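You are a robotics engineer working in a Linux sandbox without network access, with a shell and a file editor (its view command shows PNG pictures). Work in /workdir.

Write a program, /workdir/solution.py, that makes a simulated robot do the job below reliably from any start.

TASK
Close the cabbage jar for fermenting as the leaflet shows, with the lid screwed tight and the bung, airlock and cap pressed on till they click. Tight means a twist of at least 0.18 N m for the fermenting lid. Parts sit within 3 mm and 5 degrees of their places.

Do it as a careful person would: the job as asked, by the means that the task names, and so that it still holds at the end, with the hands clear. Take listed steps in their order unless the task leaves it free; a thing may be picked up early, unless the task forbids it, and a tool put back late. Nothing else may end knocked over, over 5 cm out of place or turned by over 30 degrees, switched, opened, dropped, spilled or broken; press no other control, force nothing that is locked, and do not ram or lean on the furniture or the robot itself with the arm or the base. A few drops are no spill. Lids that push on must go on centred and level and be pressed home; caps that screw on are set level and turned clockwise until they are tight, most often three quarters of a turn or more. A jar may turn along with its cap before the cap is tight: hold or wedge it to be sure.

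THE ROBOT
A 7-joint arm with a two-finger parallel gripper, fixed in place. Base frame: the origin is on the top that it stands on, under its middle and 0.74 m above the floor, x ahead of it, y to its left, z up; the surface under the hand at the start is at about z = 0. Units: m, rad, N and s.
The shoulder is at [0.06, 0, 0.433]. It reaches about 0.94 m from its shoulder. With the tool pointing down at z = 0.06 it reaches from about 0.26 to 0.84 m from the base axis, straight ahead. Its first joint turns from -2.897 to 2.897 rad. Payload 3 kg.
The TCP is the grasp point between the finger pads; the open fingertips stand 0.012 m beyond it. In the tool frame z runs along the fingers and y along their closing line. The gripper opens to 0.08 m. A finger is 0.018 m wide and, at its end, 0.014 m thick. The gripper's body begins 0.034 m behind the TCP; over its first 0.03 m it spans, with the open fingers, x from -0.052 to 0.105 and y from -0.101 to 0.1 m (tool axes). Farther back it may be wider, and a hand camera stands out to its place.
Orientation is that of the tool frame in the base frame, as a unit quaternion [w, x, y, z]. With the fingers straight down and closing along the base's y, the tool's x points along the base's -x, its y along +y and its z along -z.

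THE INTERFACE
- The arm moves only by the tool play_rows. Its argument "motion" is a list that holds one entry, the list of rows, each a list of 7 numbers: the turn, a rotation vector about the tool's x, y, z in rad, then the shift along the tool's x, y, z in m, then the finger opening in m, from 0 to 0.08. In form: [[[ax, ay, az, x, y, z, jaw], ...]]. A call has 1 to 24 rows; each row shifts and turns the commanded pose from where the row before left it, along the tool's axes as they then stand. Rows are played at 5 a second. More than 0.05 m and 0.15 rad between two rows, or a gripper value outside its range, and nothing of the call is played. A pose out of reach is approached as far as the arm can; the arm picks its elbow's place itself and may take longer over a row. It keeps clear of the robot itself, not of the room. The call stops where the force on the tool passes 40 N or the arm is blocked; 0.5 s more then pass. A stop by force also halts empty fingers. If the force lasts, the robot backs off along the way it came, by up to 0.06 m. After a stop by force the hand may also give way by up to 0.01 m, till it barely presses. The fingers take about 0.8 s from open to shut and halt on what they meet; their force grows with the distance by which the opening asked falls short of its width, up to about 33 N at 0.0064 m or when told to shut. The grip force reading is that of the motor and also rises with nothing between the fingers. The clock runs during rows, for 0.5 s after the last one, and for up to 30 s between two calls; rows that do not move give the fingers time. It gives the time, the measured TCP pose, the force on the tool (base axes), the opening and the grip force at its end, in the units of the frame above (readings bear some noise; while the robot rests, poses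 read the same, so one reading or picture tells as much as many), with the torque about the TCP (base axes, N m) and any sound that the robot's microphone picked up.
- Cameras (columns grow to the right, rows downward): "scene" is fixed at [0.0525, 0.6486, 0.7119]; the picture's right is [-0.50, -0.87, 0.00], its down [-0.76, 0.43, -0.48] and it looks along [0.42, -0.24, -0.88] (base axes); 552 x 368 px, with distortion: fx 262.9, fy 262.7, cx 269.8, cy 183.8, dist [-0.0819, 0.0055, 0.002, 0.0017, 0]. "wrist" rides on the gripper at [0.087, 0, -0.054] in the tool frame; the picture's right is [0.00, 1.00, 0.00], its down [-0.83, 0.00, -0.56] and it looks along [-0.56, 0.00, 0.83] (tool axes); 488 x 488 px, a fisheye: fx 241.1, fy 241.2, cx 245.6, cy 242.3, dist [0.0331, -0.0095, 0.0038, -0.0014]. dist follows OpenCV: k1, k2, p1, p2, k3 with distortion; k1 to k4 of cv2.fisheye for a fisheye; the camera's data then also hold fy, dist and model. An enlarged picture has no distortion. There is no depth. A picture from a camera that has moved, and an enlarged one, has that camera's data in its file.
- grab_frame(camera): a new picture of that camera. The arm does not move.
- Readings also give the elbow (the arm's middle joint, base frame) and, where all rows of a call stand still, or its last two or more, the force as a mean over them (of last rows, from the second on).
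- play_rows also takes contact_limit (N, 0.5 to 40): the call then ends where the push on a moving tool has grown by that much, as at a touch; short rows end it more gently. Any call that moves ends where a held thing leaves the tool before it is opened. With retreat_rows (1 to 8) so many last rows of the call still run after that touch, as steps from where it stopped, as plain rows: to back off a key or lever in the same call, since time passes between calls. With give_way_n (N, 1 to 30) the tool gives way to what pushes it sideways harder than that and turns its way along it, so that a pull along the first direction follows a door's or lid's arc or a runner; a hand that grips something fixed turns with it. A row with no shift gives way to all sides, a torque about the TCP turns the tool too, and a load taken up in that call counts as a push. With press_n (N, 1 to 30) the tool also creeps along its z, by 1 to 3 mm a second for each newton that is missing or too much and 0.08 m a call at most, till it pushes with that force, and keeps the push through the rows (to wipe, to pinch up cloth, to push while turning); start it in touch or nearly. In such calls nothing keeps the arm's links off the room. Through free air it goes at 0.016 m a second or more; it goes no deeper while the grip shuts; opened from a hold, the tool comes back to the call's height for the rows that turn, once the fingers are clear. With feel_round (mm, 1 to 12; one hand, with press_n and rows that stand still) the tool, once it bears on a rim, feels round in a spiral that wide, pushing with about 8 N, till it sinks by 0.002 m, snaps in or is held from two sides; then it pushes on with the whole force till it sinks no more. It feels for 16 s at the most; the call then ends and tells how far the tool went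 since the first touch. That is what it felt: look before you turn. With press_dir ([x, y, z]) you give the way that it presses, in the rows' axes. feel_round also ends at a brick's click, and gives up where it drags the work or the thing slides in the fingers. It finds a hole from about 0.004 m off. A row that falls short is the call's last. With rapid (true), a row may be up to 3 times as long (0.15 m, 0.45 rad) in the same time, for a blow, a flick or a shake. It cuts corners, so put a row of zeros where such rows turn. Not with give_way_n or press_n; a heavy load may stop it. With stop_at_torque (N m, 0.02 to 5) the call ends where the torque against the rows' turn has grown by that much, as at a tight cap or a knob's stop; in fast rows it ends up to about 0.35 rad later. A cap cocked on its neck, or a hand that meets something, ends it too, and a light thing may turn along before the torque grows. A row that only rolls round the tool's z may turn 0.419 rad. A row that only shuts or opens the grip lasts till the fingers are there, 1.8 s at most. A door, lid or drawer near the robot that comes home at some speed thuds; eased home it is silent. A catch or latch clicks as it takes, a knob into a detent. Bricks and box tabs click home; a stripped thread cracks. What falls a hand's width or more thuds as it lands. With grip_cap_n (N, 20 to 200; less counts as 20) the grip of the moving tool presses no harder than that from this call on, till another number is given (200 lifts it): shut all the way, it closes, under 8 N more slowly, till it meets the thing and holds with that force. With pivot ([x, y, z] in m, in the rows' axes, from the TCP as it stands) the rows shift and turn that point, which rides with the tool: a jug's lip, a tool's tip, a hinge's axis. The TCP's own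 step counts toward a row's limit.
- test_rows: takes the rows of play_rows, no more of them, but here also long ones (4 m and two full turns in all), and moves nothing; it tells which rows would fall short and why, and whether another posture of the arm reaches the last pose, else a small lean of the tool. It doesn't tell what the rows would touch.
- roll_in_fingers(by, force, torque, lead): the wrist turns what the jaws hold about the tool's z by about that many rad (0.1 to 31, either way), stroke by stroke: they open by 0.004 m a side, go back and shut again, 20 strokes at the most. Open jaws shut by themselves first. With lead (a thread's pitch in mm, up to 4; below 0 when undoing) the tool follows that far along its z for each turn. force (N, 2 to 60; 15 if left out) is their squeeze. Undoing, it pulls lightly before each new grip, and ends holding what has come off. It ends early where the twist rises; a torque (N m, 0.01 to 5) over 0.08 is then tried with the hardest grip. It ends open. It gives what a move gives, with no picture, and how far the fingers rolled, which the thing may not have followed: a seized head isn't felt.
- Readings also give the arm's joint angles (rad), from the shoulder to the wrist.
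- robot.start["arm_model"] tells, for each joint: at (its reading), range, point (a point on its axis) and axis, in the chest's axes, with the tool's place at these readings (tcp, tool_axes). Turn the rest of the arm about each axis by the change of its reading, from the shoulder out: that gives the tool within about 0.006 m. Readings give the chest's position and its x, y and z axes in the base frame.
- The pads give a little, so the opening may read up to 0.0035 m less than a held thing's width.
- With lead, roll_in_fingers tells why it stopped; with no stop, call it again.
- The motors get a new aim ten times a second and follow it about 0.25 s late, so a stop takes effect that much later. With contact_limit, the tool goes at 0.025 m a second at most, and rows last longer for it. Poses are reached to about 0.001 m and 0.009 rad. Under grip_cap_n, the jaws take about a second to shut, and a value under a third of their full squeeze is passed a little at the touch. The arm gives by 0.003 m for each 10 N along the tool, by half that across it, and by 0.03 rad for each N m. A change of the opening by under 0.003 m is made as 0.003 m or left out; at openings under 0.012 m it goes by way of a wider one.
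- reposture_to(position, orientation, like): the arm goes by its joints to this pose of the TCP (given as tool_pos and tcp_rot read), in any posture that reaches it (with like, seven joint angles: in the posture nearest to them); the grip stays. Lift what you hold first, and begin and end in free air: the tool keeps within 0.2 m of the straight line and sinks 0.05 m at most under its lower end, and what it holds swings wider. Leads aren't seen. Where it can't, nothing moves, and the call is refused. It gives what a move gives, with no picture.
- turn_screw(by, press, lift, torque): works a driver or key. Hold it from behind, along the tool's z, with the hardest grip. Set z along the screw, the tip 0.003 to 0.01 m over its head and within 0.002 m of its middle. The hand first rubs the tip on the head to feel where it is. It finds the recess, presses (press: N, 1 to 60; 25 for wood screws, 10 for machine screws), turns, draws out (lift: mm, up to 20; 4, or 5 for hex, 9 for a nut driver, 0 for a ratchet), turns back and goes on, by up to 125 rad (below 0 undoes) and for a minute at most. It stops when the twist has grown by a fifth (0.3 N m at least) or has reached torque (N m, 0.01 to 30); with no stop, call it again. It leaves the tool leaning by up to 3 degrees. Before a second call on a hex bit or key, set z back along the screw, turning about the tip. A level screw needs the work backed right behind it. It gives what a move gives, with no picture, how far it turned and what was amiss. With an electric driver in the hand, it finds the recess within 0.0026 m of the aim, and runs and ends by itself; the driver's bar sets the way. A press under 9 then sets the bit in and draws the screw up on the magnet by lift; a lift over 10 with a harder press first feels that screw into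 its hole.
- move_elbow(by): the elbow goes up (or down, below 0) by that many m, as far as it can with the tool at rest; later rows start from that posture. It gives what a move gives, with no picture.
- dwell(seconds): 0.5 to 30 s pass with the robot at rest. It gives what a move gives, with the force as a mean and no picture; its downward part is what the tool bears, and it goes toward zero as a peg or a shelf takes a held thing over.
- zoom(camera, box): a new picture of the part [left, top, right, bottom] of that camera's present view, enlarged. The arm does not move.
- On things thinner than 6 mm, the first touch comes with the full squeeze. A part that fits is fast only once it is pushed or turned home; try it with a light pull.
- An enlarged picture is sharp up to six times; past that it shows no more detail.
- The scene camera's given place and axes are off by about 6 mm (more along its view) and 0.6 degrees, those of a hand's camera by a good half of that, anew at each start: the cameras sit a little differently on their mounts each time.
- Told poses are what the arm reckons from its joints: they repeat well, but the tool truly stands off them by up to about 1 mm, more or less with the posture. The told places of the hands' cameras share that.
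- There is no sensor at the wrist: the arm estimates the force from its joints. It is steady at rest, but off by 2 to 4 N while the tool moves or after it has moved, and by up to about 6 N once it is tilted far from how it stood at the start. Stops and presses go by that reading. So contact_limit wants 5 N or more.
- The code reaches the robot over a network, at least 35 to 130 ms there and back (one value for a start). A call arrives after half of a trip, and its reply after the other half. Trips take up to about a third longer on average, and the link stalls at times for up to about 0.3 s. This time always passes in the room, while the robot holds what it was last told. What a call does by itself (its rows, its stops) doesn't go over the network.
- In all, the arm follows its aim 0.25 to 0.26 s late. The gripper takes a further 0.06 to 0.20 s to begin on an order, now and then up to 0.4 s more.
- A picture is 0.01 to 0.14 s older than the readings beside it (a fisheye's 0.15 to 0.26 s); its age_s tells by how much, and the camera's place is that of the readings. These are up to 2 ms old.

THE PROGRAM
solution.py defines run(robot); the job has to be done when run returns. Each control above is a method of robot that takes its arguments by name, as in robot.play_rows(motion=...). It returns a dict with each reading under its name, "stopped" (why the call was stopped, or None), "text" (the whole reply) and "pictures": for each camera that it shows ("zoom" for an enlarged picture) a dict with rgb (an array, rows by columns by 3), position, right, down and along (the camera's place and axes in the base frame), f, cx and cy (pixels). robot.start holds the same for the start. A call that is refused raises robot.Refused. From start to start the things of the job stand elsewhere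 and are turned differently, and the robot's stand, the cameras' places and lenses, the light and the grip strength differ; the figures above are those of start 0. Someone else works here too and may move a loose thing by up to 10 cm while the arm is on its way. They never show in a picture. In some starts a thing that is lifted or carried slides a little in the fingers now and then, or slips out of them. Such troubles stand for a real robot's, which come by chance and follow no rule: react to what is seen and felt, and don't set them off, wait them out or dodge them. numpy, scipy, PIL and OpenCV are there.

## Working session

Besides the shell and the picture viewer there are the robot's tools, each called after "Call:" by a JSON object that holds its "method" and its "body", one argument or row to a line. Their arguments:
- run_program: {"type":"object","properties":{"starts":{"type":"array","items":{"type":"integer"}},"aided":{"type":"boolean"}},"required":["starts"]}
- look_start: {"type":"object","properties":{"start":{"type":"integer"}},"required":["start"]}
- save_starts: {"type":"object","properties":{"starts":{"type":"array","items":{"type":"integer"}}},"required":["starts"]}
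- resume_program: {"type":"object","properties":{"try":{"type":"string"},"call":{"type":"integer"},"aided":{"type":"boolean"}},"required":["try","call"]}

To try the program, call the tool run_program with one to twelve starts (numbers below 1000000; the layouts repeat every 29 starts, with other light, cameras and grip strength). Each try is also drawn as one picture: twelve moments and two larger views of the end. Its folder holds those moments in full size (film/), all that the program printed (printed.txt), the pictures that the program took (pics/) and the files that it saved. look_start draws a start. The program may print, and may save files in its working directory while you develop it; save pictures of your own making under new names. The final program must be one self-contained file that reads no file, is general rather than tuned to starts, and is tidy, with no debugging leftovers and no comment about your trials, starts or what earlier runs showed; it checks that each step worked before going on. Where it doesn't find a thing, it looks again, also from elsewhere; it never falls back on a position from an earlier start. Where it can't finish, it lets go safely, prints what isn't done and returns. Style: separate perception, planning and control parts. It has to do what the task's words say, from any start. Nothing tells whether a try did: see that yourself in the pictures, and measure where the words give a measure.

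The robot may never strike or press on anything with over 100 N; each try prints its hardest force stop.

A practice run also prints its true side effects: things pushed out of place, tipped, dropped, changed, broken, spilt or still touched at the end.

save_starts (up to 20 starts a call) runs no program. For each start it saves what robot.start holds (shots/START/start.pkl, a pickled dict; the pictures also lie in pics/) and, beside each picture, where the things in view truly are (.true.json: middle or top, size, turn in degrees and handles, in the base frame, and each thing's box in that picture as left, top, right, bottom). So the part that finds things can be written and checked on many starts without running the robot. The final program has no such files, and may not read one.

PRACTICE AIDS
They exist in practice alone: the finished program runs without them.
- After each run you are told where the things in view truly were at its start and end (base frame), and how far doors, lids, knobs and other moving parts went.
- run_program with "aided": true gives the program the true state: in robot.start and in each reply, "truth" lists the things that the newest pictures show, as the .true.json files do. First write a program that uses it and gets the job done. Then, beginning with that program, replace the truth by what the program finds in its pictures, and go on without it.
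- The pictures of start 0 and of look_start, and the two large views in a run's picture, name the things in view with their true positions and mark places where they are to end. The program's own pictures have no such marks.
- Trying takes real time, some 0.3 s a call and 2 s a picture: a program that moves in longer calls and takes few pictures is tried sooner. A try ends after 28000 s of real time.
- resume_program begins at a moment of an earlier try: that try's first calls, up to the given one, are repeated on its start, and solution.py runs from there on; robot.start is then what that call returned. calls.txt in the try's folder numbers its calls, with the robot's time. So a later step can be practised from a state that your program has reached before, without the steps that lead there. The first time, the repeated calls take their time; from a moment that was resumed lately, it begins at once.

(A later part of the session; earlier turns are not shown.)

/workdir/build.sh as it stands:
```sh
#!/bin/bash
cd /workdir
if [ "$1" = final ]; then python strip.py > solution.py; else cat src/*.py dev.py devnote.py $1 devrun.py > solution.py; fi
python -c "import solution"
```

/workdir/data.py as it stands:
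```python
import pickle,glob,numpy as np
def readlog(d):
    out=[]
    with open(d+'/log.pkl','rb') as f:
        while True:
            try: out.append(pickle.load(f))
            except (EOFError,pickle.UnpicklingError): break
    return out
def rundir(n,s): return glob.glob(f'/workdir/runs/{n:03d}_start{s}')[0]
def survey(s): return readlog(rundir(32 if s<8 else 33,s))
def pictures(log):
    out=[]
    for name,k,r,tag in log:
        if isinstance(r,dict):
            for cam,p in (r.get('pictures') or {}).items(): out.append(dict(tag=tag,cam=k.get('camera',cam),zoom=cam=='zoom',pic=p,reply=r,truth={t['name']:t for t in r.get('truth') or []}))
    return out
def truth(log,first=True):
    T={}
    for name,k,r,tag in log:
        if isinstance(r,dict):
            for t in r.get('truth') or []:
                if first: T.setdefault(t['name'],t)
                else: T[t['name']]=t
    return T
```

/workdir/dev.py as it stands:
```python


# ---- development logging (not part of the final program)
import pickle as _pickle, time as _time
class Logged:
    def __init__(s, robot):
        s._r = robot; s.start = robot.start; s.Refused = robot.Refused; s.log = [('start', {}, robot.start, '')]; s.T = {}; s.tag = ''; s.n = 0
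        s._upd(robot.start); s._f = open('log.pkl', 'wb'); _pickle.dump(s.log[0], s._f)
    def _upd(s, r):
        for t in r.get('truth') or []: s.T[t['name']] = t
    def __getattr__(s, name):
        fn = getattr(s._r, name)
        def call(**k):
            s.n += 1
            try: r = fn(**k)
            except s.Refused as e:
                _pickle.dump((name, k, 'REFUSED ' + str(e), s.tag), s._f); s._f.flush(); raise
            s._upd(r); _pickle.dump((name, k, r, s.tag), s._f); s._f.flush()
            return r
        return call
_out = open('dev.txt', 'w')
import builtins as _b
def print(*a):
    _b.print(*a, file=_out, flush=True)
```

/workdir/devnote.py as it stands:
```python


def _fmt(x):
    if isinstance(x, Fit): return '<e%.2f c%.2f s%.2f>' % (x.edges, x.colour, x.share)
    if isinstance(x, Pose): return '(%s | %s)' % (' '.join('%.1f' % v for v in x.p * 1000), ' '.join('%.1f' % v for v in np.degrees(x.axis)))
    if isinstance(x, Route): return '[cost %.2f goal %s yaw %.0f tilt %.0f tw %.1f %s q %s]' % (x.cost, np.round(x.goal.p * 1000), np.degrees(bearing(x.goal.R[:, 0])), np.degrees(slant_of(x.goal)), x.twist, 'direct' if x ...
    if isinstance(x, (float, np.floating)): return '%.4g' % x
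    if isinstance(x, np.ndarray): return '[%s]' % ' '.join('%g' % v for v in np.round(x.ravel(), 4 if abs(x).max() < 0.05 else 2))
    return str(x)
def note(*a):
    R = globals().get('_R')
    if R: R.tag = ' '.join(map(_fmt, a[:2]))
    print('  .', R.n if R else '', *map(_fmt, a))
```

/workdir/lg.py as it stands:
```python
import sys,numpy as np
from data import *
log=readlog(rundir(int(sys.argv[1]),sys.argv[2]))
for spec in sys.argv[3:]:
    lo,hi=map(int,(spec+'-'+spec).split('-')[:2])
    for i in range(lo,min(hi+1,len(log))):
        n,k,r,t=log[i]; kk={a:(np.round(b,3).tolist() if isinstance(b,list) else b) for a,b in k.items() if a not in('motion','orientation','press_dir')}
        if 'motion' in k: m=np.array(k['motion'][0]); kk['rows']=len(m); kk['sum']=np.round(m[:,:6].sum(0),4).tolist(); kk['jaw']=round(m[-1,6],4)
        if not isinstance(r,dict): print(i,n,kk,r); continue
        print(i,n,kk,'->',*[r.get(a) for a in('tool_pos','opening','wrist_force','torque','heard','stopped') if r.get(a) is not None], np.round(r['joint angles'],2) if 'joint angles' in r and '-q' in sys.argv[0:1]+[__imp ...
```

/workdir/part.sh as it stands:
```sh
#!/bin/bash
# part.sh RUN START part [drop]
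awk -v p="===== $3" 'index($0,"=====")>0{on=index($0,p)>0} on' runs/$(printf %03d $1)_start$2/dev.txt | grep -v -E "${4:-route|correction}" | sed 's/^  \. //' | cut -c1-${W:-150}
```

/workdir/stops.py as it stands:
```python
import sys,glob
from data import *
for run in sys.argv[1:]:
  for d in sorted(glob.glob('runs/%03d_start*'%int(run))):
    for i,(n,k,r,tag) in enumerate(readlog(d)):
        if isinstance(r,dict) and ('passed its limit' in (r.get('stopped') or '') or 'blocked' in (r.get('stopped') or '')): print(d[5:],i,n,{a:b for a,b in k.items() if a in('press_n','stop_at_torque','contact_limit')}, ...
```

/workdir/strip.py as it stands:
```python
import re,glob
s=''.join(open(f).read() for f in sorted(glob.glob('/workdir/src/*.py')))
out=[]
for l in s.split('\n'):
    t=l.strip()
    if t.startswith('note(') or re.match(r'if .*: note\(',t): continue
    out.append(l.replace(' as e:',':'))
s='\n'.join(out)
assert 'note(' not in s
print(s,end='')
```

```bash
cd /workdir; cat t93.py | head -30; python t95.py 123 123 2>&1 | cut -c1-200 | head -30; python stops.py 123 2>&1 | cut -c1-160 | head -20; W=170 ./part.sh 123 193 bung zzz | head -50
```

```text
import sys,glob,re,os,numpy as np
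from data import *
for d in sorted(glob.glob('runs/*_start*')):
    run=int(d.split('/')[1][:3])
    if run<int(sys.argv[1]) or not os.path.exists(d+'/log.pkl') or not os.path.exists(d+'/dev.txt'): continue
    T=open(d+'/dev.txt').read()
    a=re.search(r'(\d+) ===== bung',T); b=re.search(r'(\d+) ===== airlock',T)
    if not a: continue
    log=readlog(d); a=int(a.group(1)); b=int(b.group(1)) if b else len(log)
    prev=None
    on=re.findall(r'on jar bung <.*?> (\(.*?\))',T)
    for n in range(a,min(b,len(log))):
        name,k,r,tag=log[n]
        if not isinstance(r,dict) or 'tool_pos' not in r: continue
        if 'snap' in str(r.get('heard')) or 'click' in str(r.get('heard')):
            rows=np.array(k['motion'][0]) if 'motion' in k else np.zeros((1,7))
            kind='press%d'%k['press_n'] if 'press_n' in k else 'feel' if 'contact_limit' in k else 'turn' if abs(rows[:,2].sum())>0.03 else 'grip' if len(rows)==1 and not rows[0,:6].any() else 'move'
            print(d[5:].ljust(14),n,kind.ljust(7),'d',np.round((np.array(r['tool_pos'])-prev['tool_pos'])*1000,1),'f',r['wrist_force'],'open %.1f>%.1f g %.0f>%.0f'%(prev['opening']*1000,r['opening']*1000,prev['grasp_force'],r['grasp_force']),'z%.1f'%(prev['tool_pos'][2]*1000),on[-1][:-6] if on else '',(r['stopped'] or '')[50:70])
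        prev=r
123 193    feel o24.4 f0 HARD 24.1 g38 p10:-5.9 p4:-6.0 t24.8/2 t24.8/3 t24.8/3 t24.4/3!
123 194    feel o24.4 f-1 HARD 23.9 g26 p10:-7.0 p4:-7.0 t24.6/2 t24.8/2!
123 196    feel o24.0 f4 HARD 23.6 g38 p10:-1.2 p15:-2.9 p20:-6.6!
123 201    feel o24.0 f-1 HARD 23.4 g29 p10:-5.7 p4:-5.7 t24.6/0!
123 202    feel o23.8 f0 HARD 23.2 g31 p10:-6.7 p4:-6.7 t24.1/0 t24.1/0 t24.1/0!
258 ===== bung
258 route [cost 4.33 goal [ 201. -117.   28.] yaw 105 tilt 49 tw 0.0 REGRIP q [-0.9 -0.3 -0.1  2.7  0.2  1.6  0.2]] (-1, -1)
267 close look bung <e0.91 c1.00 s1.00> 0.0<e0.91 c1.00 s1.00> 3.1<e0.35 c0.75 s1.00>
267 correction 0.001129 0 0.01372
271 gripped bung 0.0222 4.4 [-0.0002 -0.0003 0.0003]
272 route [cost 0.42 goal [489. 245.  28.] yaw -150 tilt 48 tw 0.0 direct q [ 0.5  0.6 -0.   1.5 -0.   2.  -0. ]] (-2, -3)
283 route [cost 1.91 goal [489. 246.  27.] yaw -150 tilt 11 tw 0.0 direct q [ 0.5  0.1 -0.   2.2 -0.   1.1 -0. ]] (-1, -1)
291 close look bung <e0.94 c0.90 s1.00> 0.0<e0.94 c0.90 s1.00> 1.1<e0.37 c0.77 s1.00> 1.1<e0.39 c0.76 s1.00> 1.6<e0.36 c0.66 s1.00> 1.6<e0.39 c0.69 s1.00>
291 correction 0.000787 0 0.05
295 gripped bung 0.0222 3.8 [0.0002 0.0002 -0]
296 route [cost 1.06 goal [329. -31. 189.] yaw 120 tilt 11 tw -1.8 direct q [ 0.2 -0.6 -0.4  2.8 -0.1  1.   1. ]] (-3, -4)
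303 in hand bung <e0.78 c0.66 s0.93> shift [0.39 0.16 -0.19] turn [0.05 0.1 0.01] 0.78/0.1 0.78/0.2 0.31/0.8 0.33/4.4 0.42/0.2 0.42/0.3 0.31/0.3 0.32/0.8
307 at mouth [0.5 -0.12 12.41] 0.003897
310 pressed 10 [0.6 0.07 -0.2] [-4.1, 4.4, 10.1] False
312 eased [-0.1 -0.44 0.8] [-2.6, 1.1, -0.3]
312 lowered [-0.2 -0.42 0.8] [-2.6, 1.1, -0.3] False
317 in hand bung <e0.75 c0.63 s0.92> shift [0.13 0.15 1.43] turn [-0.3 0.05 -0.06] 0.75/0.1 0.75/0.1 0.42/-0.5 0.34/2.1 0.47/-0.0 0.47/-0.0 0.34/-0.1 0.34/0.2
317 light 0.0248 2.5 [-2.9, 1.5, 0.2] False
318 turned -0.1998 [0.53 0.32 2.09] [-2.9, 0.9, -0.5] 2.5 False
319 turned -0.3998 [0.05 0.07 1.99] [-1.8, 0.8, 0.6] 2.9 False
320 turned -0.5999 [0.67 0.72 1.99] [-1.4, 0.6, -0.3] 2.6 False
321 turned -0.7999 [0.61 -0.02 2.09] [0.1, 2.3, 0.6] 2.9 True
322 route [cost 0.86 goal [329. -32. 343.] yaw -90 tilt 0 tw 0.0 direct q [ 0.3 -0.9 -0.5  3.  -0.4  1.  -1.4]] (-1, -1)
327 route [cost 0.86 goal [329. -32. 343.] yaw 90 tilt 0 tw 0.0 direct q [ 0.3 -0.9 -0.5  3.  -0.4  1.   1.8]] (-1, -1)
330 on jar bung <e0.74 c0.99 s1.00> (0.1 -0.4 0.1 | 0.2 -0.5 57.3)
```

View /workdir/runs/123_start202/film.png

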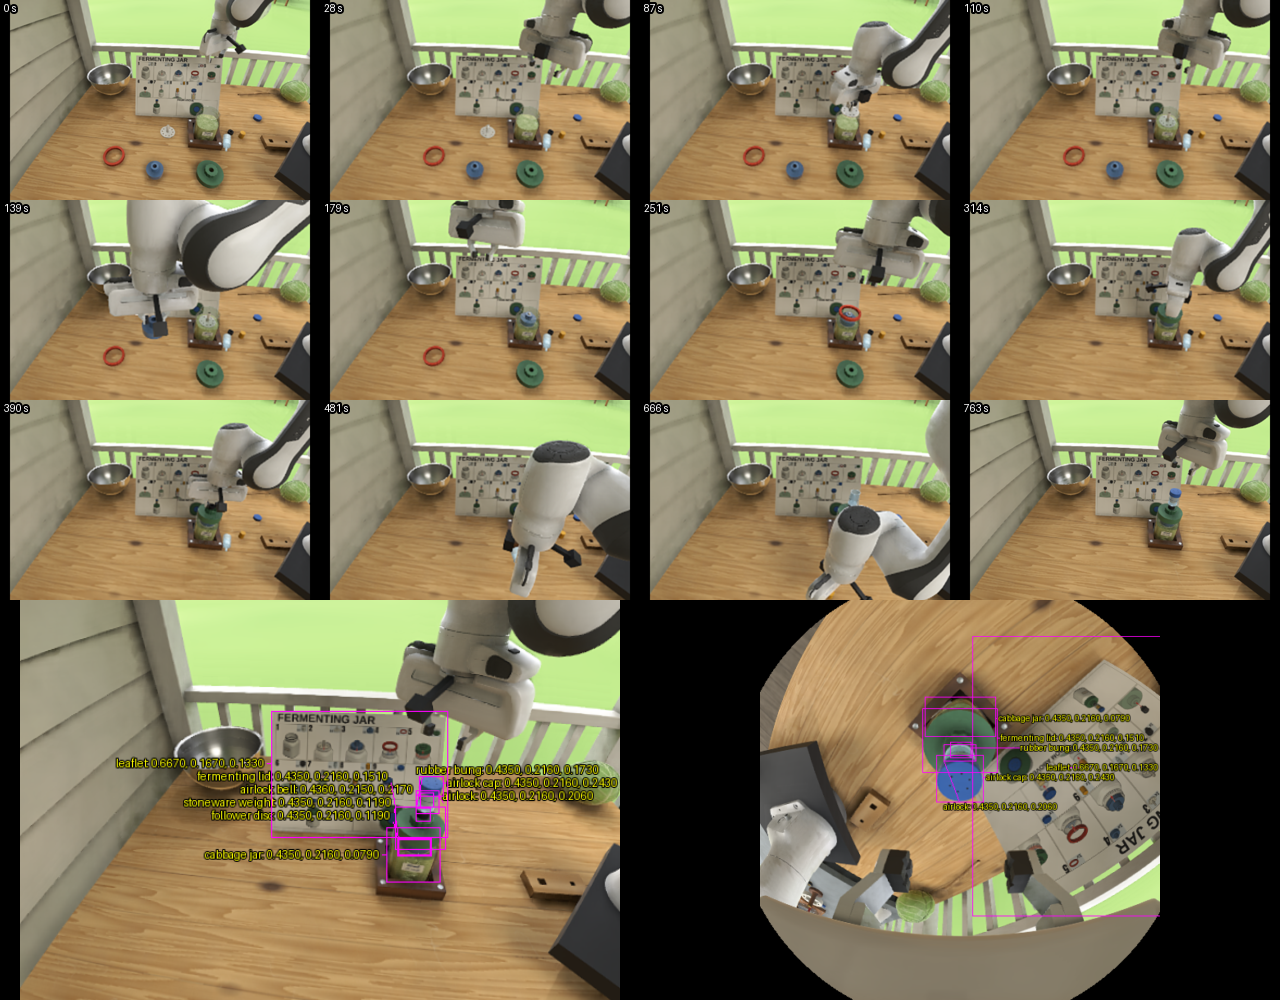

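```bash
cd /workdir && W=190 ./part.sh 123 202 bell zzz | head -30; W=170 ./part.sh 123 194 lid zzz | head -50; python lg.py 123 202 380-400 2>&1 | cut -c1-220 | head -30
```

```text
373 ===== bell
373 route [cost 1.06 goal [318.  82.  34.] yaw -120 tilt 0 tw 0.0 direct q [ 0.3 -0.3  0.   2.7  0.   0.8 -0.7]] (-1, -1)
381 close look bell <e0.95 c1.00 s1.00> 0.0<e0.95 c1.00 s1.00> 1.6<e0.46 c0.54 s1.00> 3.1<e0.79 c0.92 s1.00>
381 correction 0.002041 0 0.05
385 gripped bell 0.0169 0.1 [0.0002 -0.0002 0.0002]
bell: the fingers shut to 17 mm, which is not the bell
388 route [cost 1.04 goal [320.  83.  34.] yaw -165 tilt 0 tw 0.0 direct q [ 0.3 -0.3  0.   2.7  0.   0.8  0. ]] (-1, -1)
392 gone bell <e0.23 c0.00 s1.00>
392 located bell <e0.91 c0.79 s1.00> (362.1 156.3 -0.0 | 0.0 0.0 57.3) 1
392 route [cost 8.47 goal [362. 156.  35.] yaw 60 tilt 57 tw 0.0 REGRIP q [-0.2  0.1 -0.4  2.3  1.1  1.3  0.8]] (-1, -1)
400 close look bell <e0.92 c1.00 s1.00> 0.0<e0.92 c1.00 s1.00> 3.1<e0.73 c0.99 s1.00>
400 correction 0.0009858 0 0.003188
404 gripped bell 0.0221 19.7 [-0.0003 -0.0003 0.0003]
405 route [cost 0.44 goal [300. 449.  35.] yaw 150 tilt 57 tw 0.0 direct q [ 0.8  0.2 -0.   2.1  0.9  1.4  0.8]] (-1, -1)
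415 route [cost 0.63 goal [300. 449.  34.] yaw 180 tilt 0 tw 0.0 direct q [ 1.1  0.  -0.   2.3 -0.   0.8  1.1]] (-1, -1)
423 close look bell <e0.97 c1.00 s1.00> 0.0<e0.97 c1.00 s1.00> 3.1<e0.73 c0.92 s1.00>
423 correction 0.0002173 0 0.05
427 gripped bell 0.0222 22.6 [-0.001 -0 0.0003]
428 route [cost 0.42 goal [436. 215. 260.] yaw -135 tilt 0 tw 0.0 direct q [ 0.5 -0.3 -0.   2.5  0.   0.9 -0.3]] (-2, -3)
435 in hand bell <e0.94 c0.90 s0.86> shift [-0.76 -0.03 -0.12] turn [0.58 1 -0] 0.84/-0.5 0.94/1.0
439 at mouth [0.35 0.24 22.85] 0.004429
440 lowered [-0.45 0.54 -0.35] [-0.1, 1.1, 2.1] False
442 route [cost 0.42 goal [435. 216. 343.] yaw -90 tilt 0 tw 0.0 direct q [ 0.5 -0.2 -0.   2.6  0.   0.8 -1. ]] (-1, -1)
447 route [cost 0.92 goal [435. 216. 343.] yaw 90 tilt 0 tw 0.0 direct q [-0.2 -0.3  0.8  2.6  0.3  0.8  1.9]] (-1, -1)
450 on jar bell <e0.54 c0.41 s1.00> (0.7 -0.7 0.3 | 0.3 -0.3 57.3)
450 on jar, wider bell <e0.54 c0.41 s1.00> (0.7 -0.7 0.3 | 0.3 -0.3 57.3)
160 ===== lid
160 route [cost 2.67 goal [414. 153.  42.] yaw -150 tilt 17 tw 0.0 direct q [ 0.4 -0.1 -0.   2.4 -0.   1.2 -0.1]] (-1, -1)
168 close look lid <e0.93 c0.89 s1.00> 0.0<e0.93 c0.89 s1.00>
168 correction 0.001977 0 0.05
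172 gripped lid 0.044 27 [0.0002 -0.0002 -0]
173 route [cost 5.12 goal [293. -66. 172.] yaw -150 tilt 17 tw 1.6 direct q [ 0.4 -0.7 -0.6  2.7 -0.5  1.3 -0.3]] (-2, -4)
180 in hand lid <e0.88 c0.69 s0.89> shift [-0.12 -0.15 -0.52] turn [0.5 0.24 0.16] 0.88/0.2 0.86/0.2
184 at mouth [0.28 0.43 23.83] 0.005057
185 lowered [-0.32 0.53 7.43] [-4.4, -0.2, -3.6] False
186 twist 1.561  6.828 [0.16, -0.54, 0.07] [-2.8, 6.3, 1.4] 0.044
190 in hand lid <e0.83 c0.70 s0.89> shift [-2.57 0.76 1.65] turn [0.01 -0.43 -0] 0.83/-0.4 0.83/-0.4
196 settled [0.15 -0.51 0.45]
201 gripped again [0.4 -0.15 -0.3] 0.044 26.7 [-3.9, -0.7, 4.0]
202 twist 1.572  5.616 [0.09, -0.47, 0.14] [-0.7, 1.4, 1.5] 0.044
206 in hand lid <e0.80 c0.73 s0.89> shift [-0.15 0.02 2.64] turn [-0.19 -0.25 -0.06] 0.80/-0.2 0.80/-0.3
212 settled [0.62 0.31 0.54]
217 gripped again [0.52 0.03 0.61] 0.044 26.4 [-2.2, 0.0, -0.6]
218 twist 1.57  3.798 [0.02, -0.24, 0.09] [-5.7, 3.1, 2.4] 0.044
222 in hand lid <e0.82 c0.72 s0.88> shift [-0.6 -0.41 2.05] turn [-0.14 -0.02 -0.04] 0.82/-0.0 0.82/-0.0
224 settled [0.22 0.04 -0.08]
229 gripped again [0.24 -0.05 0.03] 0.044 26.7 [-1.2, 0.5, -1.1]
230 twist 1.566  2.871 [0.0, -0.37, 0.14] [-1.8, 1.9, 2.2] 0.044
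234 in hand lid <e0.81 c0.71 s0.89> shift [-0.15 -0.5 2.19] turn [-0.33 0.34 -0.1] 0.81/0.3 0.81/0.3
237 settled [-0.18 -0.32 -0.2]
242 gripped again [-0.17 -0.18 -0.1] 0.044 26.7 [-3.2, 1.4, 0.9]
243 twist 1.572  1.605 [0.29, -0.03, 0.14] [-0.1, 0.3, 2.9] 0.044
247 in hand lid <e0.81 c0.71 s0.89> shift [-0.42 -1.37 1.9] turn [0.01 0.12 0] 0.81/0.1 0.81/0.1
253 settled [-0.03 -0.42 -0.07]
258 gripped again [-0.06 -0.42 0.03] 0.044 26.6 [-1.2, -1.1, -1.0]
259 twist 1.579  0.1034 [0.11, -0.42, -0.02] [-3.6, -3.7, 2.9] 0.044
263 in hand lid <e0.82 c0.71 s0.88> shift [-0.84 -0.99 1.57] turn [0.08 -0.21 0.02] 0.82/-0.2 0.82/-0.2
264 settled [-0.33 -0.17 -0.27]
269 gripped again [-0.32 -0.03 -0.16] 0.044 26.2 [-2.0, -0.2, 0.6]
270 twist 0.4932 stopped in row 7: the torque grew by the 1.148 [0.25, -0.27, 0.19] [-0.9, -2.2, 0.2] 0.0434
271 twist 0.1381 stopped in row 5: the torque grew by the 1.248 [-0.2, -0.43, -0.12] [-2.2, -0.4, 1.2] 0.0433
272 route [cost 1.29 goal [332. -78. 343.] yaw -90 tilt 0 tw 0.0 direct q [ 0.2 -0.8 -0.5  3.  -0.4  1.  -1.5]] (-1, -1)
277 route [cost 1.29 goal [332. -78. 343.] yaw 90 tilt 0 tw 0.0 direct q [ 0.2 -0.8 -0.5  3.  -0.4  1.   1.6]] (-1, -1)
280 on jar lid <e0.86 c0.80 s1.00> (0.1 0.0 0.2 | 0.1 0.0 57.3)
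380 dwell {'seconds': 0.5} -> [0.3187, 0.0818, 0.0898] 0.039 [1.3, 2.0, 0.4] [-0.29, -0.01, 0.09]  
381 zoom {'camera': 'wrist', 'box': [172, 166, 316, 309]} ->  
382 play_rows {'rows': 2, 'sum': [-0.007, 0.0021, -0.0001, -0.0018, 0.0005, 0.0228], 'jaw': np.float64(0.039)} -> [0.3193, 0.0838, 0.0658] 0.039 [0.9, 2.5, -0.5] [-0.3, 0.06, 0.17]  
383 play_rows {'contact_limit': 9, 'rows': 3, 'sum': [0.0029, 0.001, -0.0001, 0.0002, -0.0002, 0.0235], 'jaw': np.float64(0.039)} -> [0.3196, 0.0833, 0.0425] 0.039 [2.0, 1.2, -0.7] [-0.22, 0.13, 0.06]  
384 play_rows {'contact_limit': 9, 'rows': 1, 'sum': [0.0019, 0.0027, -0.0001, -0.0001, 0.0004, 0.0085], 'jaw': np.float64(0.039)} -> [0.3196, 0.0831, 0.0342] 0.039 [-0.2, 0.6, 0.3] [-0.06, -0.19, 0.23]  
385 play_rows {'rows': 1, 'sum': [0.0, 0.0, 0.0, 0.0, 0.0, 0.0], 'jaw': np.float64(0.017)} -> [0.3195, 0.0834, 0.0342] 0.0169 [0.1, 1.5, -0.1] [-0.13, -0.17, 0.2]  
386 play_rows {'rows': 1, 'sum': [0.0, 0.0, 0.0, 0.0, 0.0, 0.0], 'jaw': np.float64(0.039)} -> [0.3194, 0.0834, 0.0341] 0.039 [0.1, 1.5, -0.2] [-0.12, -0.17, 0.2]  
387 play_rows {'rows': 4, 'sum': [0.0, 0.0, 0.0, 0.0002, -0.0001, -0.0549], 'jaw': np.float64(0.039)} -> [0.3186, 0.0833, 0.0893] 0.039 [-0.2, 1.3, -1.2] [-0.3, -0.17, -0.02]  
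388 play_rows {'rows': 10, 'sum': [0.0, 0.0, 0.0, -0.0981, -0.0914, -0.2526], 'jaw': np.float64(0.039)} -> [0.4459, 0.1241, 0.3424] 0.039 [1.2, 1.9, -0.5] [-0.19, 0.0, 0.0]  
389 reposture_to {'position': [0.444, 0.123, 0.342], 'like': [0.31, -0.307, 0.0, 2.654, 0.0, 0.794, 0.048]} -> [0.4435, 0.1232, 0.3427] 0.039 [1.3, 2.2, -1.0] [-0.24, -0.08, -0.12]  
390 test_rows {'rows': 8, 'sum': [0.0054, -0.0015, 0.0007, 0.1297, -0.0064, 0.3087], 'jaw': np.float64(0.039)} ->  every row is in reach
391 dwell {'seconds': 0.5} -> [0.4435, 0.1232, 0.3426] 0.039 [1.4, 2.2, -1.0] [-0.25, -0.06, -0.13]  
392 grab_frame {'camera': 'wrist'} ->  
393 reposture_to {'position': [0.521, -0.161, 0.349], 'like': [-0.203, 0.069, -0.445, 2.342, 1.11, 1.253, 0.774]} -> [0.5208, -0.1616, 0.3499] 0.039 [3.9, 1.2, 0.1] [-0.4, -0.14, 0.35]  
394 test_rows {'rows': 8, 'sum': [0.0042, -0.0019, 0.0001, -0.1593, -0.2968, 0.3345], 'jaw': np.float64(0.039)} ->  every row is in reach
395 dwell {'seconds': 0.5} -> [0.5207, -0.1613, 0.3497] 0.039 [3.5, 0.9, 0.4] [-0.4, -0.12, 0.34]  
396 grab_frame {'camera': 'wrist'} ->  
397 play_rows {'rows': 13, 'sum': [0.0003, -0.0007, 0.0005, -0.1355, -0.252, 0.2377], 'jaw': np.float64(0.039)} -> [0.3657, 0.0754, 0.1074] 0.039 [3.7, 0.0, 1.2] [-0.16, 0.03, 0.37]  
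398 play_rows {'rows': 6, 'sum': [0.0027, -0.0003, -0.0002, -0.0244, -0.0438, 0.0415], 'jaw': np.float64(0.039)} -> [0.3384, 0.1158, 0.0639] 0.039 [2.7, -2.2, 2.2] [-0.19, 0.01, 0.53]  
399 dwell {'seconds': 0.5} -> [0.3385, 0.1155, 0.0641] 0.039 [2.7, -2.3, 2.2] [-0.21, 0.01, 0.54]  
400 zoom {'camera': 'wrist', 'box': [172, 195, 313, 336]} ->  
```

```bash
cd /workdir && awk 'length>120 && !/note\(/ {print FILENAME": "FNR}' src/*.py; ./build.sh final; wc -l solution.py; grep -n "note\b\|_fmt\|open(\|pickle\|truth" solution.py; python -m pyflakes solution.py 2>&1 | head; sed -n '/^def find_block/,/^# Planning/p' solution.py
```

```text
2386 solution.py
python3.13: No module named pyflakes
def find_block(view):
    """The drying block, sought around every small dark spot that could be one of its holes."""
    fits = []
    for place, _ in blobs(view, SHADOW, 0.022, 0.00015):
        for yaw in np.arange(16) * np.pi / 8:
            guess = Pose(flat(place) + 0.035 * heading(yaw), turn(Z * yaw))
            fits.append(Matcher([view], BLOCK, guess, on_table(0.001, 0.12), pivot=place).search())
    fits = sorted(fits, key=lambda matcher: -matcher.merit)[:3]
    fits = [matcher.refine().result() for matcher in fits]
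    return next((fit.pose for fit in fits if fit.share > 0.6 and fit.edges > 0.9), None)


class TableTop:
    """A plan of the places where some view showed bare wood."""

    CELL, HALF = 0.01, 110

    def __init__(self):
        ticks = np.arange(-self.HALF, self.HALF + 1) * self.CELL
        self.cells = np.stack([*np.meshgrid(ticks, ticks), np.zeros((len(ticks),) * 2)], -1)
        self.wood = np.zeros(self.cells.shape[:2], np.float32)

    def add(self, view):
        self.wood = np.maximum(self.wood, sample(view.likeness(WOOD, 1), view.project(self.cells)))

    def _read(self, plan, points):
        return sample(plan, points[..., :2] / self.CELL + self.HALF)

    def bare(self, points):
        return self._read(self.wood, points)

    def room(self, points):
        """The distance from each point to the nearest place that was not seen bare."""
        return self._read(np.float32(ndimage.distance_transform_edt(self.wood > 0.4) * self.CELL), points)

    def edge(self, place, way):
        """A pose on the edge of the table that lies roughly this way from a place; x points outwards."""
        cells, marks = self.cells[self.wood > 0.5] - place, np.arange(0, 0.4, self.CELL)
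        yaws = bearing(way) + np.linspace(-0.6, 0.6, 61)
        counts = np.array([np.histogram(cells @ heading(yaw), marks)[0] for yaw in yaws], float)
        drops = ndimage.correlate1d(counts, (1, 1, 1, -1, -1, -1), mode="nearest")
        i, j = np.unravel_index(drops.argmax(), drops.shape)
        return Pose(place + marks[j] * heading(yaws[i]), turn(Z * yaws[i]))

    def doubt_reader(self):
        """A function that gives 1 for low points over wide patches that were not seen bare."""
        covered = ndimage.binary_opening(self.wood < 0.4, np.ones((8, 8)))
        plan = ndimage.binary_dilation(covered, iterations=3).astype(np.float32)
        return lambda points: self._read(plan, points) * (points[..., 2] < 0.16)


def find_leaflet(views, table):
    """The leaflet: paper colour on its face, no wood under it, and wood around its foot."""
    across, up = np.meshgrid(np.linspace(-0.19, 0.19, 7), np.linspace(0.05, 0.95, 4))
    face = np.stack([across, 0.0965 * (up - 1), 0.265 * up], -1).reshape(-1, 3)
    ends = [(side * 0.23, y, 0) for side in (-1, 1) for y in (-0.08, -0.04, 0, 0.04)]
    apron = np.r_[[(x, -0.115, 0) for x in across[0]], ends]

    def score(states):
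        axes = turn(states[:, 2:] * Z).transpose(0, 2, 1)
        on_face, around = (points @ axes + flat(states)[:, None] for points in (face, apron))
        paper, count = 0, 8
        for view in views:
            pixels = view.project(on_face)
            paper = paper + sample(view.likeness(LEAFLET.colour, 2) - view.likeness(WOOD, 2), pixels).sum(1)
            count = count + view.contains(pixels).sum(1)
        return 0.5 * paper / count + table.bare(around).mean(1) - table.bare(flat(on_face)).mean(1)

    random = np.random.default_rng(0)
    states = random.uniform((-0.9, -0.9, -np.pi), (0.9, 0.9, np.pi), (150000, 3))
    foot, front = flat(states), 0.13 * heading(states[:, 2] - np.pi / 2)
    states = states[(table.bare(foot + front) > 0.5) & (table.bare(foot + 0.5 * front) < 0.5)]
    for step in 0.03 * 0.6 ** np.arange(6):
        if not len(states):
            return None
        states = states[np.argsort(-score(states))[:20]]
        jitter = random.normal(size=(40 * len(states), 3)) * (step, step, 4 * step)
        states = np.r_[states, np.repeat(states, 40, 0) + jitter]
    state = states[score(states).argmax()]
    guess = Pose(flat(state), turn(Z * state[2]))
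    fits = [match([view], LEAFLET, guess, on_table(0.008, 0.03)) for view in views]
    fit = best([fit for fit in fits if fit.share > 0.4], 0.35)
    return fit.pose if fit else guess if score(state[None])[0] > 0.7 else None


def find_clutter(view, table, shape):
    """The bowl by its level rim, or the head of cabbage by a rim that faces the eye."""
    radius, _, height = shape.lines[0][0][0]
    face = turned_shape([(-1, 0, 1000 * radius)], [(1000 * radius, 0)], shape.colour)
    places = table.cells[::2, ::2][ndimage.maximum_filter(table.wood, 11)[::2, ::2] > 0.5] + Z * height
    sight = unit(view.eye - places)
    axes = turn(unit(np.cross(Z, sight)) * np.arccos(sight[:, 2:]) * (shape is CABBAGE))
    ring = face.lines[0][0][::3] @ axes.transpose(0, 2, 1)
    score = sum(weight * sample(view.likeness(shape.colour, 1), view.project(places[:, None] + size * ring)).mean(1)
                for size, weight in ((0.4, 1), (0.85, 1), (1.2, -1)))
    score *= view.shows(places) & (sight[:, 2] > 0.45)
    fits = [match([view], face, Pose(places[i], axes[i]), on_table(0.015)) for i in np.argsort(-score)[:2]]
    return best([fit for fit in fits if fit.share > 0.6 and fit.edges > 0.55], 0.47)


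def find_in_hand(view, part, hold, gripped):
    """The tool's pose in the frame of the part between its fingers, or None if the part is gone.

    The part is taken to have swung in the fingers only if that fits clearly better. The bung gives
    in the grip, which must not be taken for distance, and it is so dark that few of its edges show.
    """
    tool, sway, soft = view.tool, 0.04 if part.offset else 0.01, gripped and part is BUNG
    shifts, rated = (0.0003 if soft else 0.003, 0.0005 if gripped else 0.002, 0.003), []
    scales = ((1.0, 1.0), (0.96, 0.96), (0.94, 0.99), (0.89, 0.99)) if soft else ((1.0, 1.0),)
    for (along, across), swing in itertools.product(scales, (0.015, 0.08)):
        fit = match([view], part.shape.squashed(hold.R[:, 1], along, across), tool @ hold.inverse(),
                    (*shifts, sway, swing, sway), axes=tool.R, pivot=tool.p)
        rated.append((fit.edges + (across - swing) / 2, fit))
    _, fit = max(rated, key=lambda entry: entry[0])
    return fit.pose.inverse() @ tool if fit.edges > (0.35 if part is BUNG else 0.45) else None


def find_on_jar(views, part, seat):
    """The pose of a part at or somewhat above its seat, from views from different sides."""
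    spread = (0.0012, 0.0012, 0.0012, 0.02, 0.02, 0)
    fit = match(views, part.shape, seat, spread)
    if fit.score < 0.6:
        rises = np.arange(0.006, part.mouth - part.seat + 0.006, 0.006)
        fit = best([match(views, part.shape, seat + Z * rise, (0.0036, 0.0036, 0.0036, sway, sway, 0))
                    for rise in rises for sway in (0.06, 0.25)], fit.score + 0.08) or fit
    return fit.pose if fit.edges > 0.4 and fit.colour > 0.15 else None


class World:
    """What is known about the things on the table."""

    def __init__(self):
        self.holder = self.neck = self.leaflet = self.block = self.wall = None
        self.clutter = {}  # the fit from the nearest view, for the bowl and the cabbage
        self.loose, self.last_seen, self.fitted = {}, {}, {}
        self.mistakes = {part: [] for part in PARTS}  # poses at which a part was thought to be, in vain
        self.table = TableTop()
        self.leeway = 0.0  # how much further off its axis a part may stand, now that it has proved hard to centre

    def fixtures(self):
        placed = [(LEAFLET, self.leaflet), (BLOCK, self.block), (HOLDER, self.holder), (WALL, self.wall)]
        placed += [(shape, Pose(flat(fit.pose.p))) for shape, fit in self.clutter.items()]
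        return STAND + [solid for shape, pose in placed if pose for solid in shape.at(pose)]

    def jar(self):
        stack = [solid for part, pose in self.fitted.items() for solid in part.shape.at(pose)]
        return GLASS.at(self.holder) + stack if self.holder else []

    def obstacles(self, but=None):
        return self.fixtures() + [solid for part, pose in self.loose.items() if part is not but
                                  for solid in part.shape.at(pose)]

    def screens(self):
        return self.fixtures() + self.jar()

    def levels(self):
        """The heights of the tops that a falling part can land on."""
        lid = [LID.seat + solid.pose.p[2] + solid.half[2] for solid in LID.shape.solids[1::2]]
        return [0.0, 0.022, 0.03, 0.1] + lid * (LID in self.fitted)

    def forget(self, part):
        if part in self.loose:
            self.mistakes[part].append(self.loose.pop(part))

    def neighbours(self, part):
        """The other loose parts that lie within a hand's breadth of a part, nearest first."""
        place = part.middle(self.loose[part])
        gaps = {other: distance(other.shape.at(pose), place) for other, pose in self.loose.items() if other is not part}
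        return sorted((other for other in gaps if gaps[other] < 0.14), key=gaps.get)

    def seat(self, part):
        """Where the part belongs: upright, on the axis of the part that carries it."""
        below = self.fitted.get(part.base)
        place = below @ (Z * part.base.height) if below else self.neck.p
        return Pose(place).at_height(part.seat)

    def see_neck(self, views):
        """Measures the jar's own axis; the jar has some play in its holder."""
        guess = Pose(flat(self.holder.p))
        fit = match(views, NECK, guess, (0.001, 0.001, 0.0005, 0, 0, 0))
        self.neck = fit.pose if fit.edges > 0.35 else self.neck or guess

    def centred(self, part):
        """Whether a part on the jar stands upright on its axis, at most its play too high."""
        pose, seat, slack = self.fitted[part], self.seat(part), part.slack + self.leeway
        return norm(flat(pose.p - seat.p)) < slack and pose.lean < 0.06 and pose.p[2] - seat.p[2] < part.play

    def seated(self, part):
        return self.centred(part) and self.fitted[part].p[2] < part.seat + 0.0025

    def study(self, views, wanted):
        """Takes in wide views: drops what is no longer in its place, and seeks what is missing.
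        Returns whether any part or obstacle turned out to be elsewhere."""
        before = [*self.loose.values(), *(fit.pose for fit in self.clutter.values())]
        for view in views:
            self.table.add(view)
            self._verify(view)
        self._seek_fixtures(views)
        for part in wanted:
            rests, levels = (part.rests, self.levels()) if part in self.last_seen else (part.rests[:1], [0.0])
            pose = self.loose.get(part) or self._locate(views, part, rests, levels)
            if pose:
                self.loose[part] = self.last_seen[part] = pose
        return before != [*self.loose.values(), *(fit.pose for fit in self.clutter.values())]

    def _seek_fixtures(self, views):
        self.leaflet = self.leaflet or find_leaflet(views, self.table)
        if self.leaflet:
            place, across = self.leaflet.p, self.leaflet.R[:, 1]
            self.wall = self.table.edge(place, across * np.sign(across @ (place - self.holder.p)))
        for view in views:
            self.block = self.block or find_block(view)
            for shape in (BOWL, CABBAGE):
                fit, known = find_clutter(view, self.table, shape), self.clutter.get(shape)
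                if fit and (not known or fit.pixel < 0.8 * known.pixel):
                    self.clutter[shape] = fit

    def _locate(self, views, part, rests, levels):
        """The pose where the views best agree that the part rests, or None."""
        def same(a, b):
            return norm(a.p - b.p) < 0.02 and abs(a.lean - b.lean) < 0.1

        screens, others, places = self.screens(), self.obstacles(but=part), []
        fits = [fit for view in views for level in levels for fit in find_part(view, part, rests, screens, level)]
        for fit in sorted(fits, key=lambda fit: fit.pixel):
            if distance(others, part.middle(fit.pose)) > 0 and not any(same(fit.pose, other.pose) for other in places):
                places.append(fit)
        for fit in places:
            seen = [fit] + [follow(view, part, fit.pose, 0.006, screens) for view in views
                            if view.shows(part.middle(fit.pose), screens)]
            fit.edges, fit.colour = np.average([(other.edges, other.colour) for other in seen], 0,
                                               [other.share / other.pixel for other in seen])
            fit.edges -= 0.2 * sum(same(fit.pose, mistake) for mistake in self.mistakes[part])
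        fit = best(places, 0.48)
        return fit and fit.pose

    def _verify(self, view):
        for part, pose in list(self.loose.items()):
            screens = self.obstacles(but=part) + self.jar()
            if view.pixel_size(pose.p) < 0.0026 and Outline(view, part.shape, pose, screens).share > 0.8:
                fit = follow(view, part, pose, 0.003, screens)
                if fit.score < 0.35:
                    self.forget(part)

    def look_again(self, view, part):
        """The exact pose of a loose part from a close view, or None if it is no longer there."""
        pose, screens = self.loose[part], self.screens()
        same = follow(view, part, pose, 0.005, screens)
        spot = part.spot(same.pose)
        others = fit_rests(view, part, spot + Z * patch_height(part, pose.lean), spot[2], part.rests, screens)
        same, *others = (rated(view, part, fit.pose, screens) for fit in [same] + others)
        fit = best(others, same.score + 0.03) or same
        if fit.edges < 0.6:
            ranked = sorted([same] + others, key=lambda other: -other.score)
            fit = fit_propped(view, part, [other.pose for other in ranked[:4] if other.score > 0.15], screens)
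        if not fit:
            return self.forget(part)
        self.loose[part] = right_face(view, fit.pose) if part is SEAL else fit.pose
        return self.loose[part]


# ======================================================================================
# Planning
```

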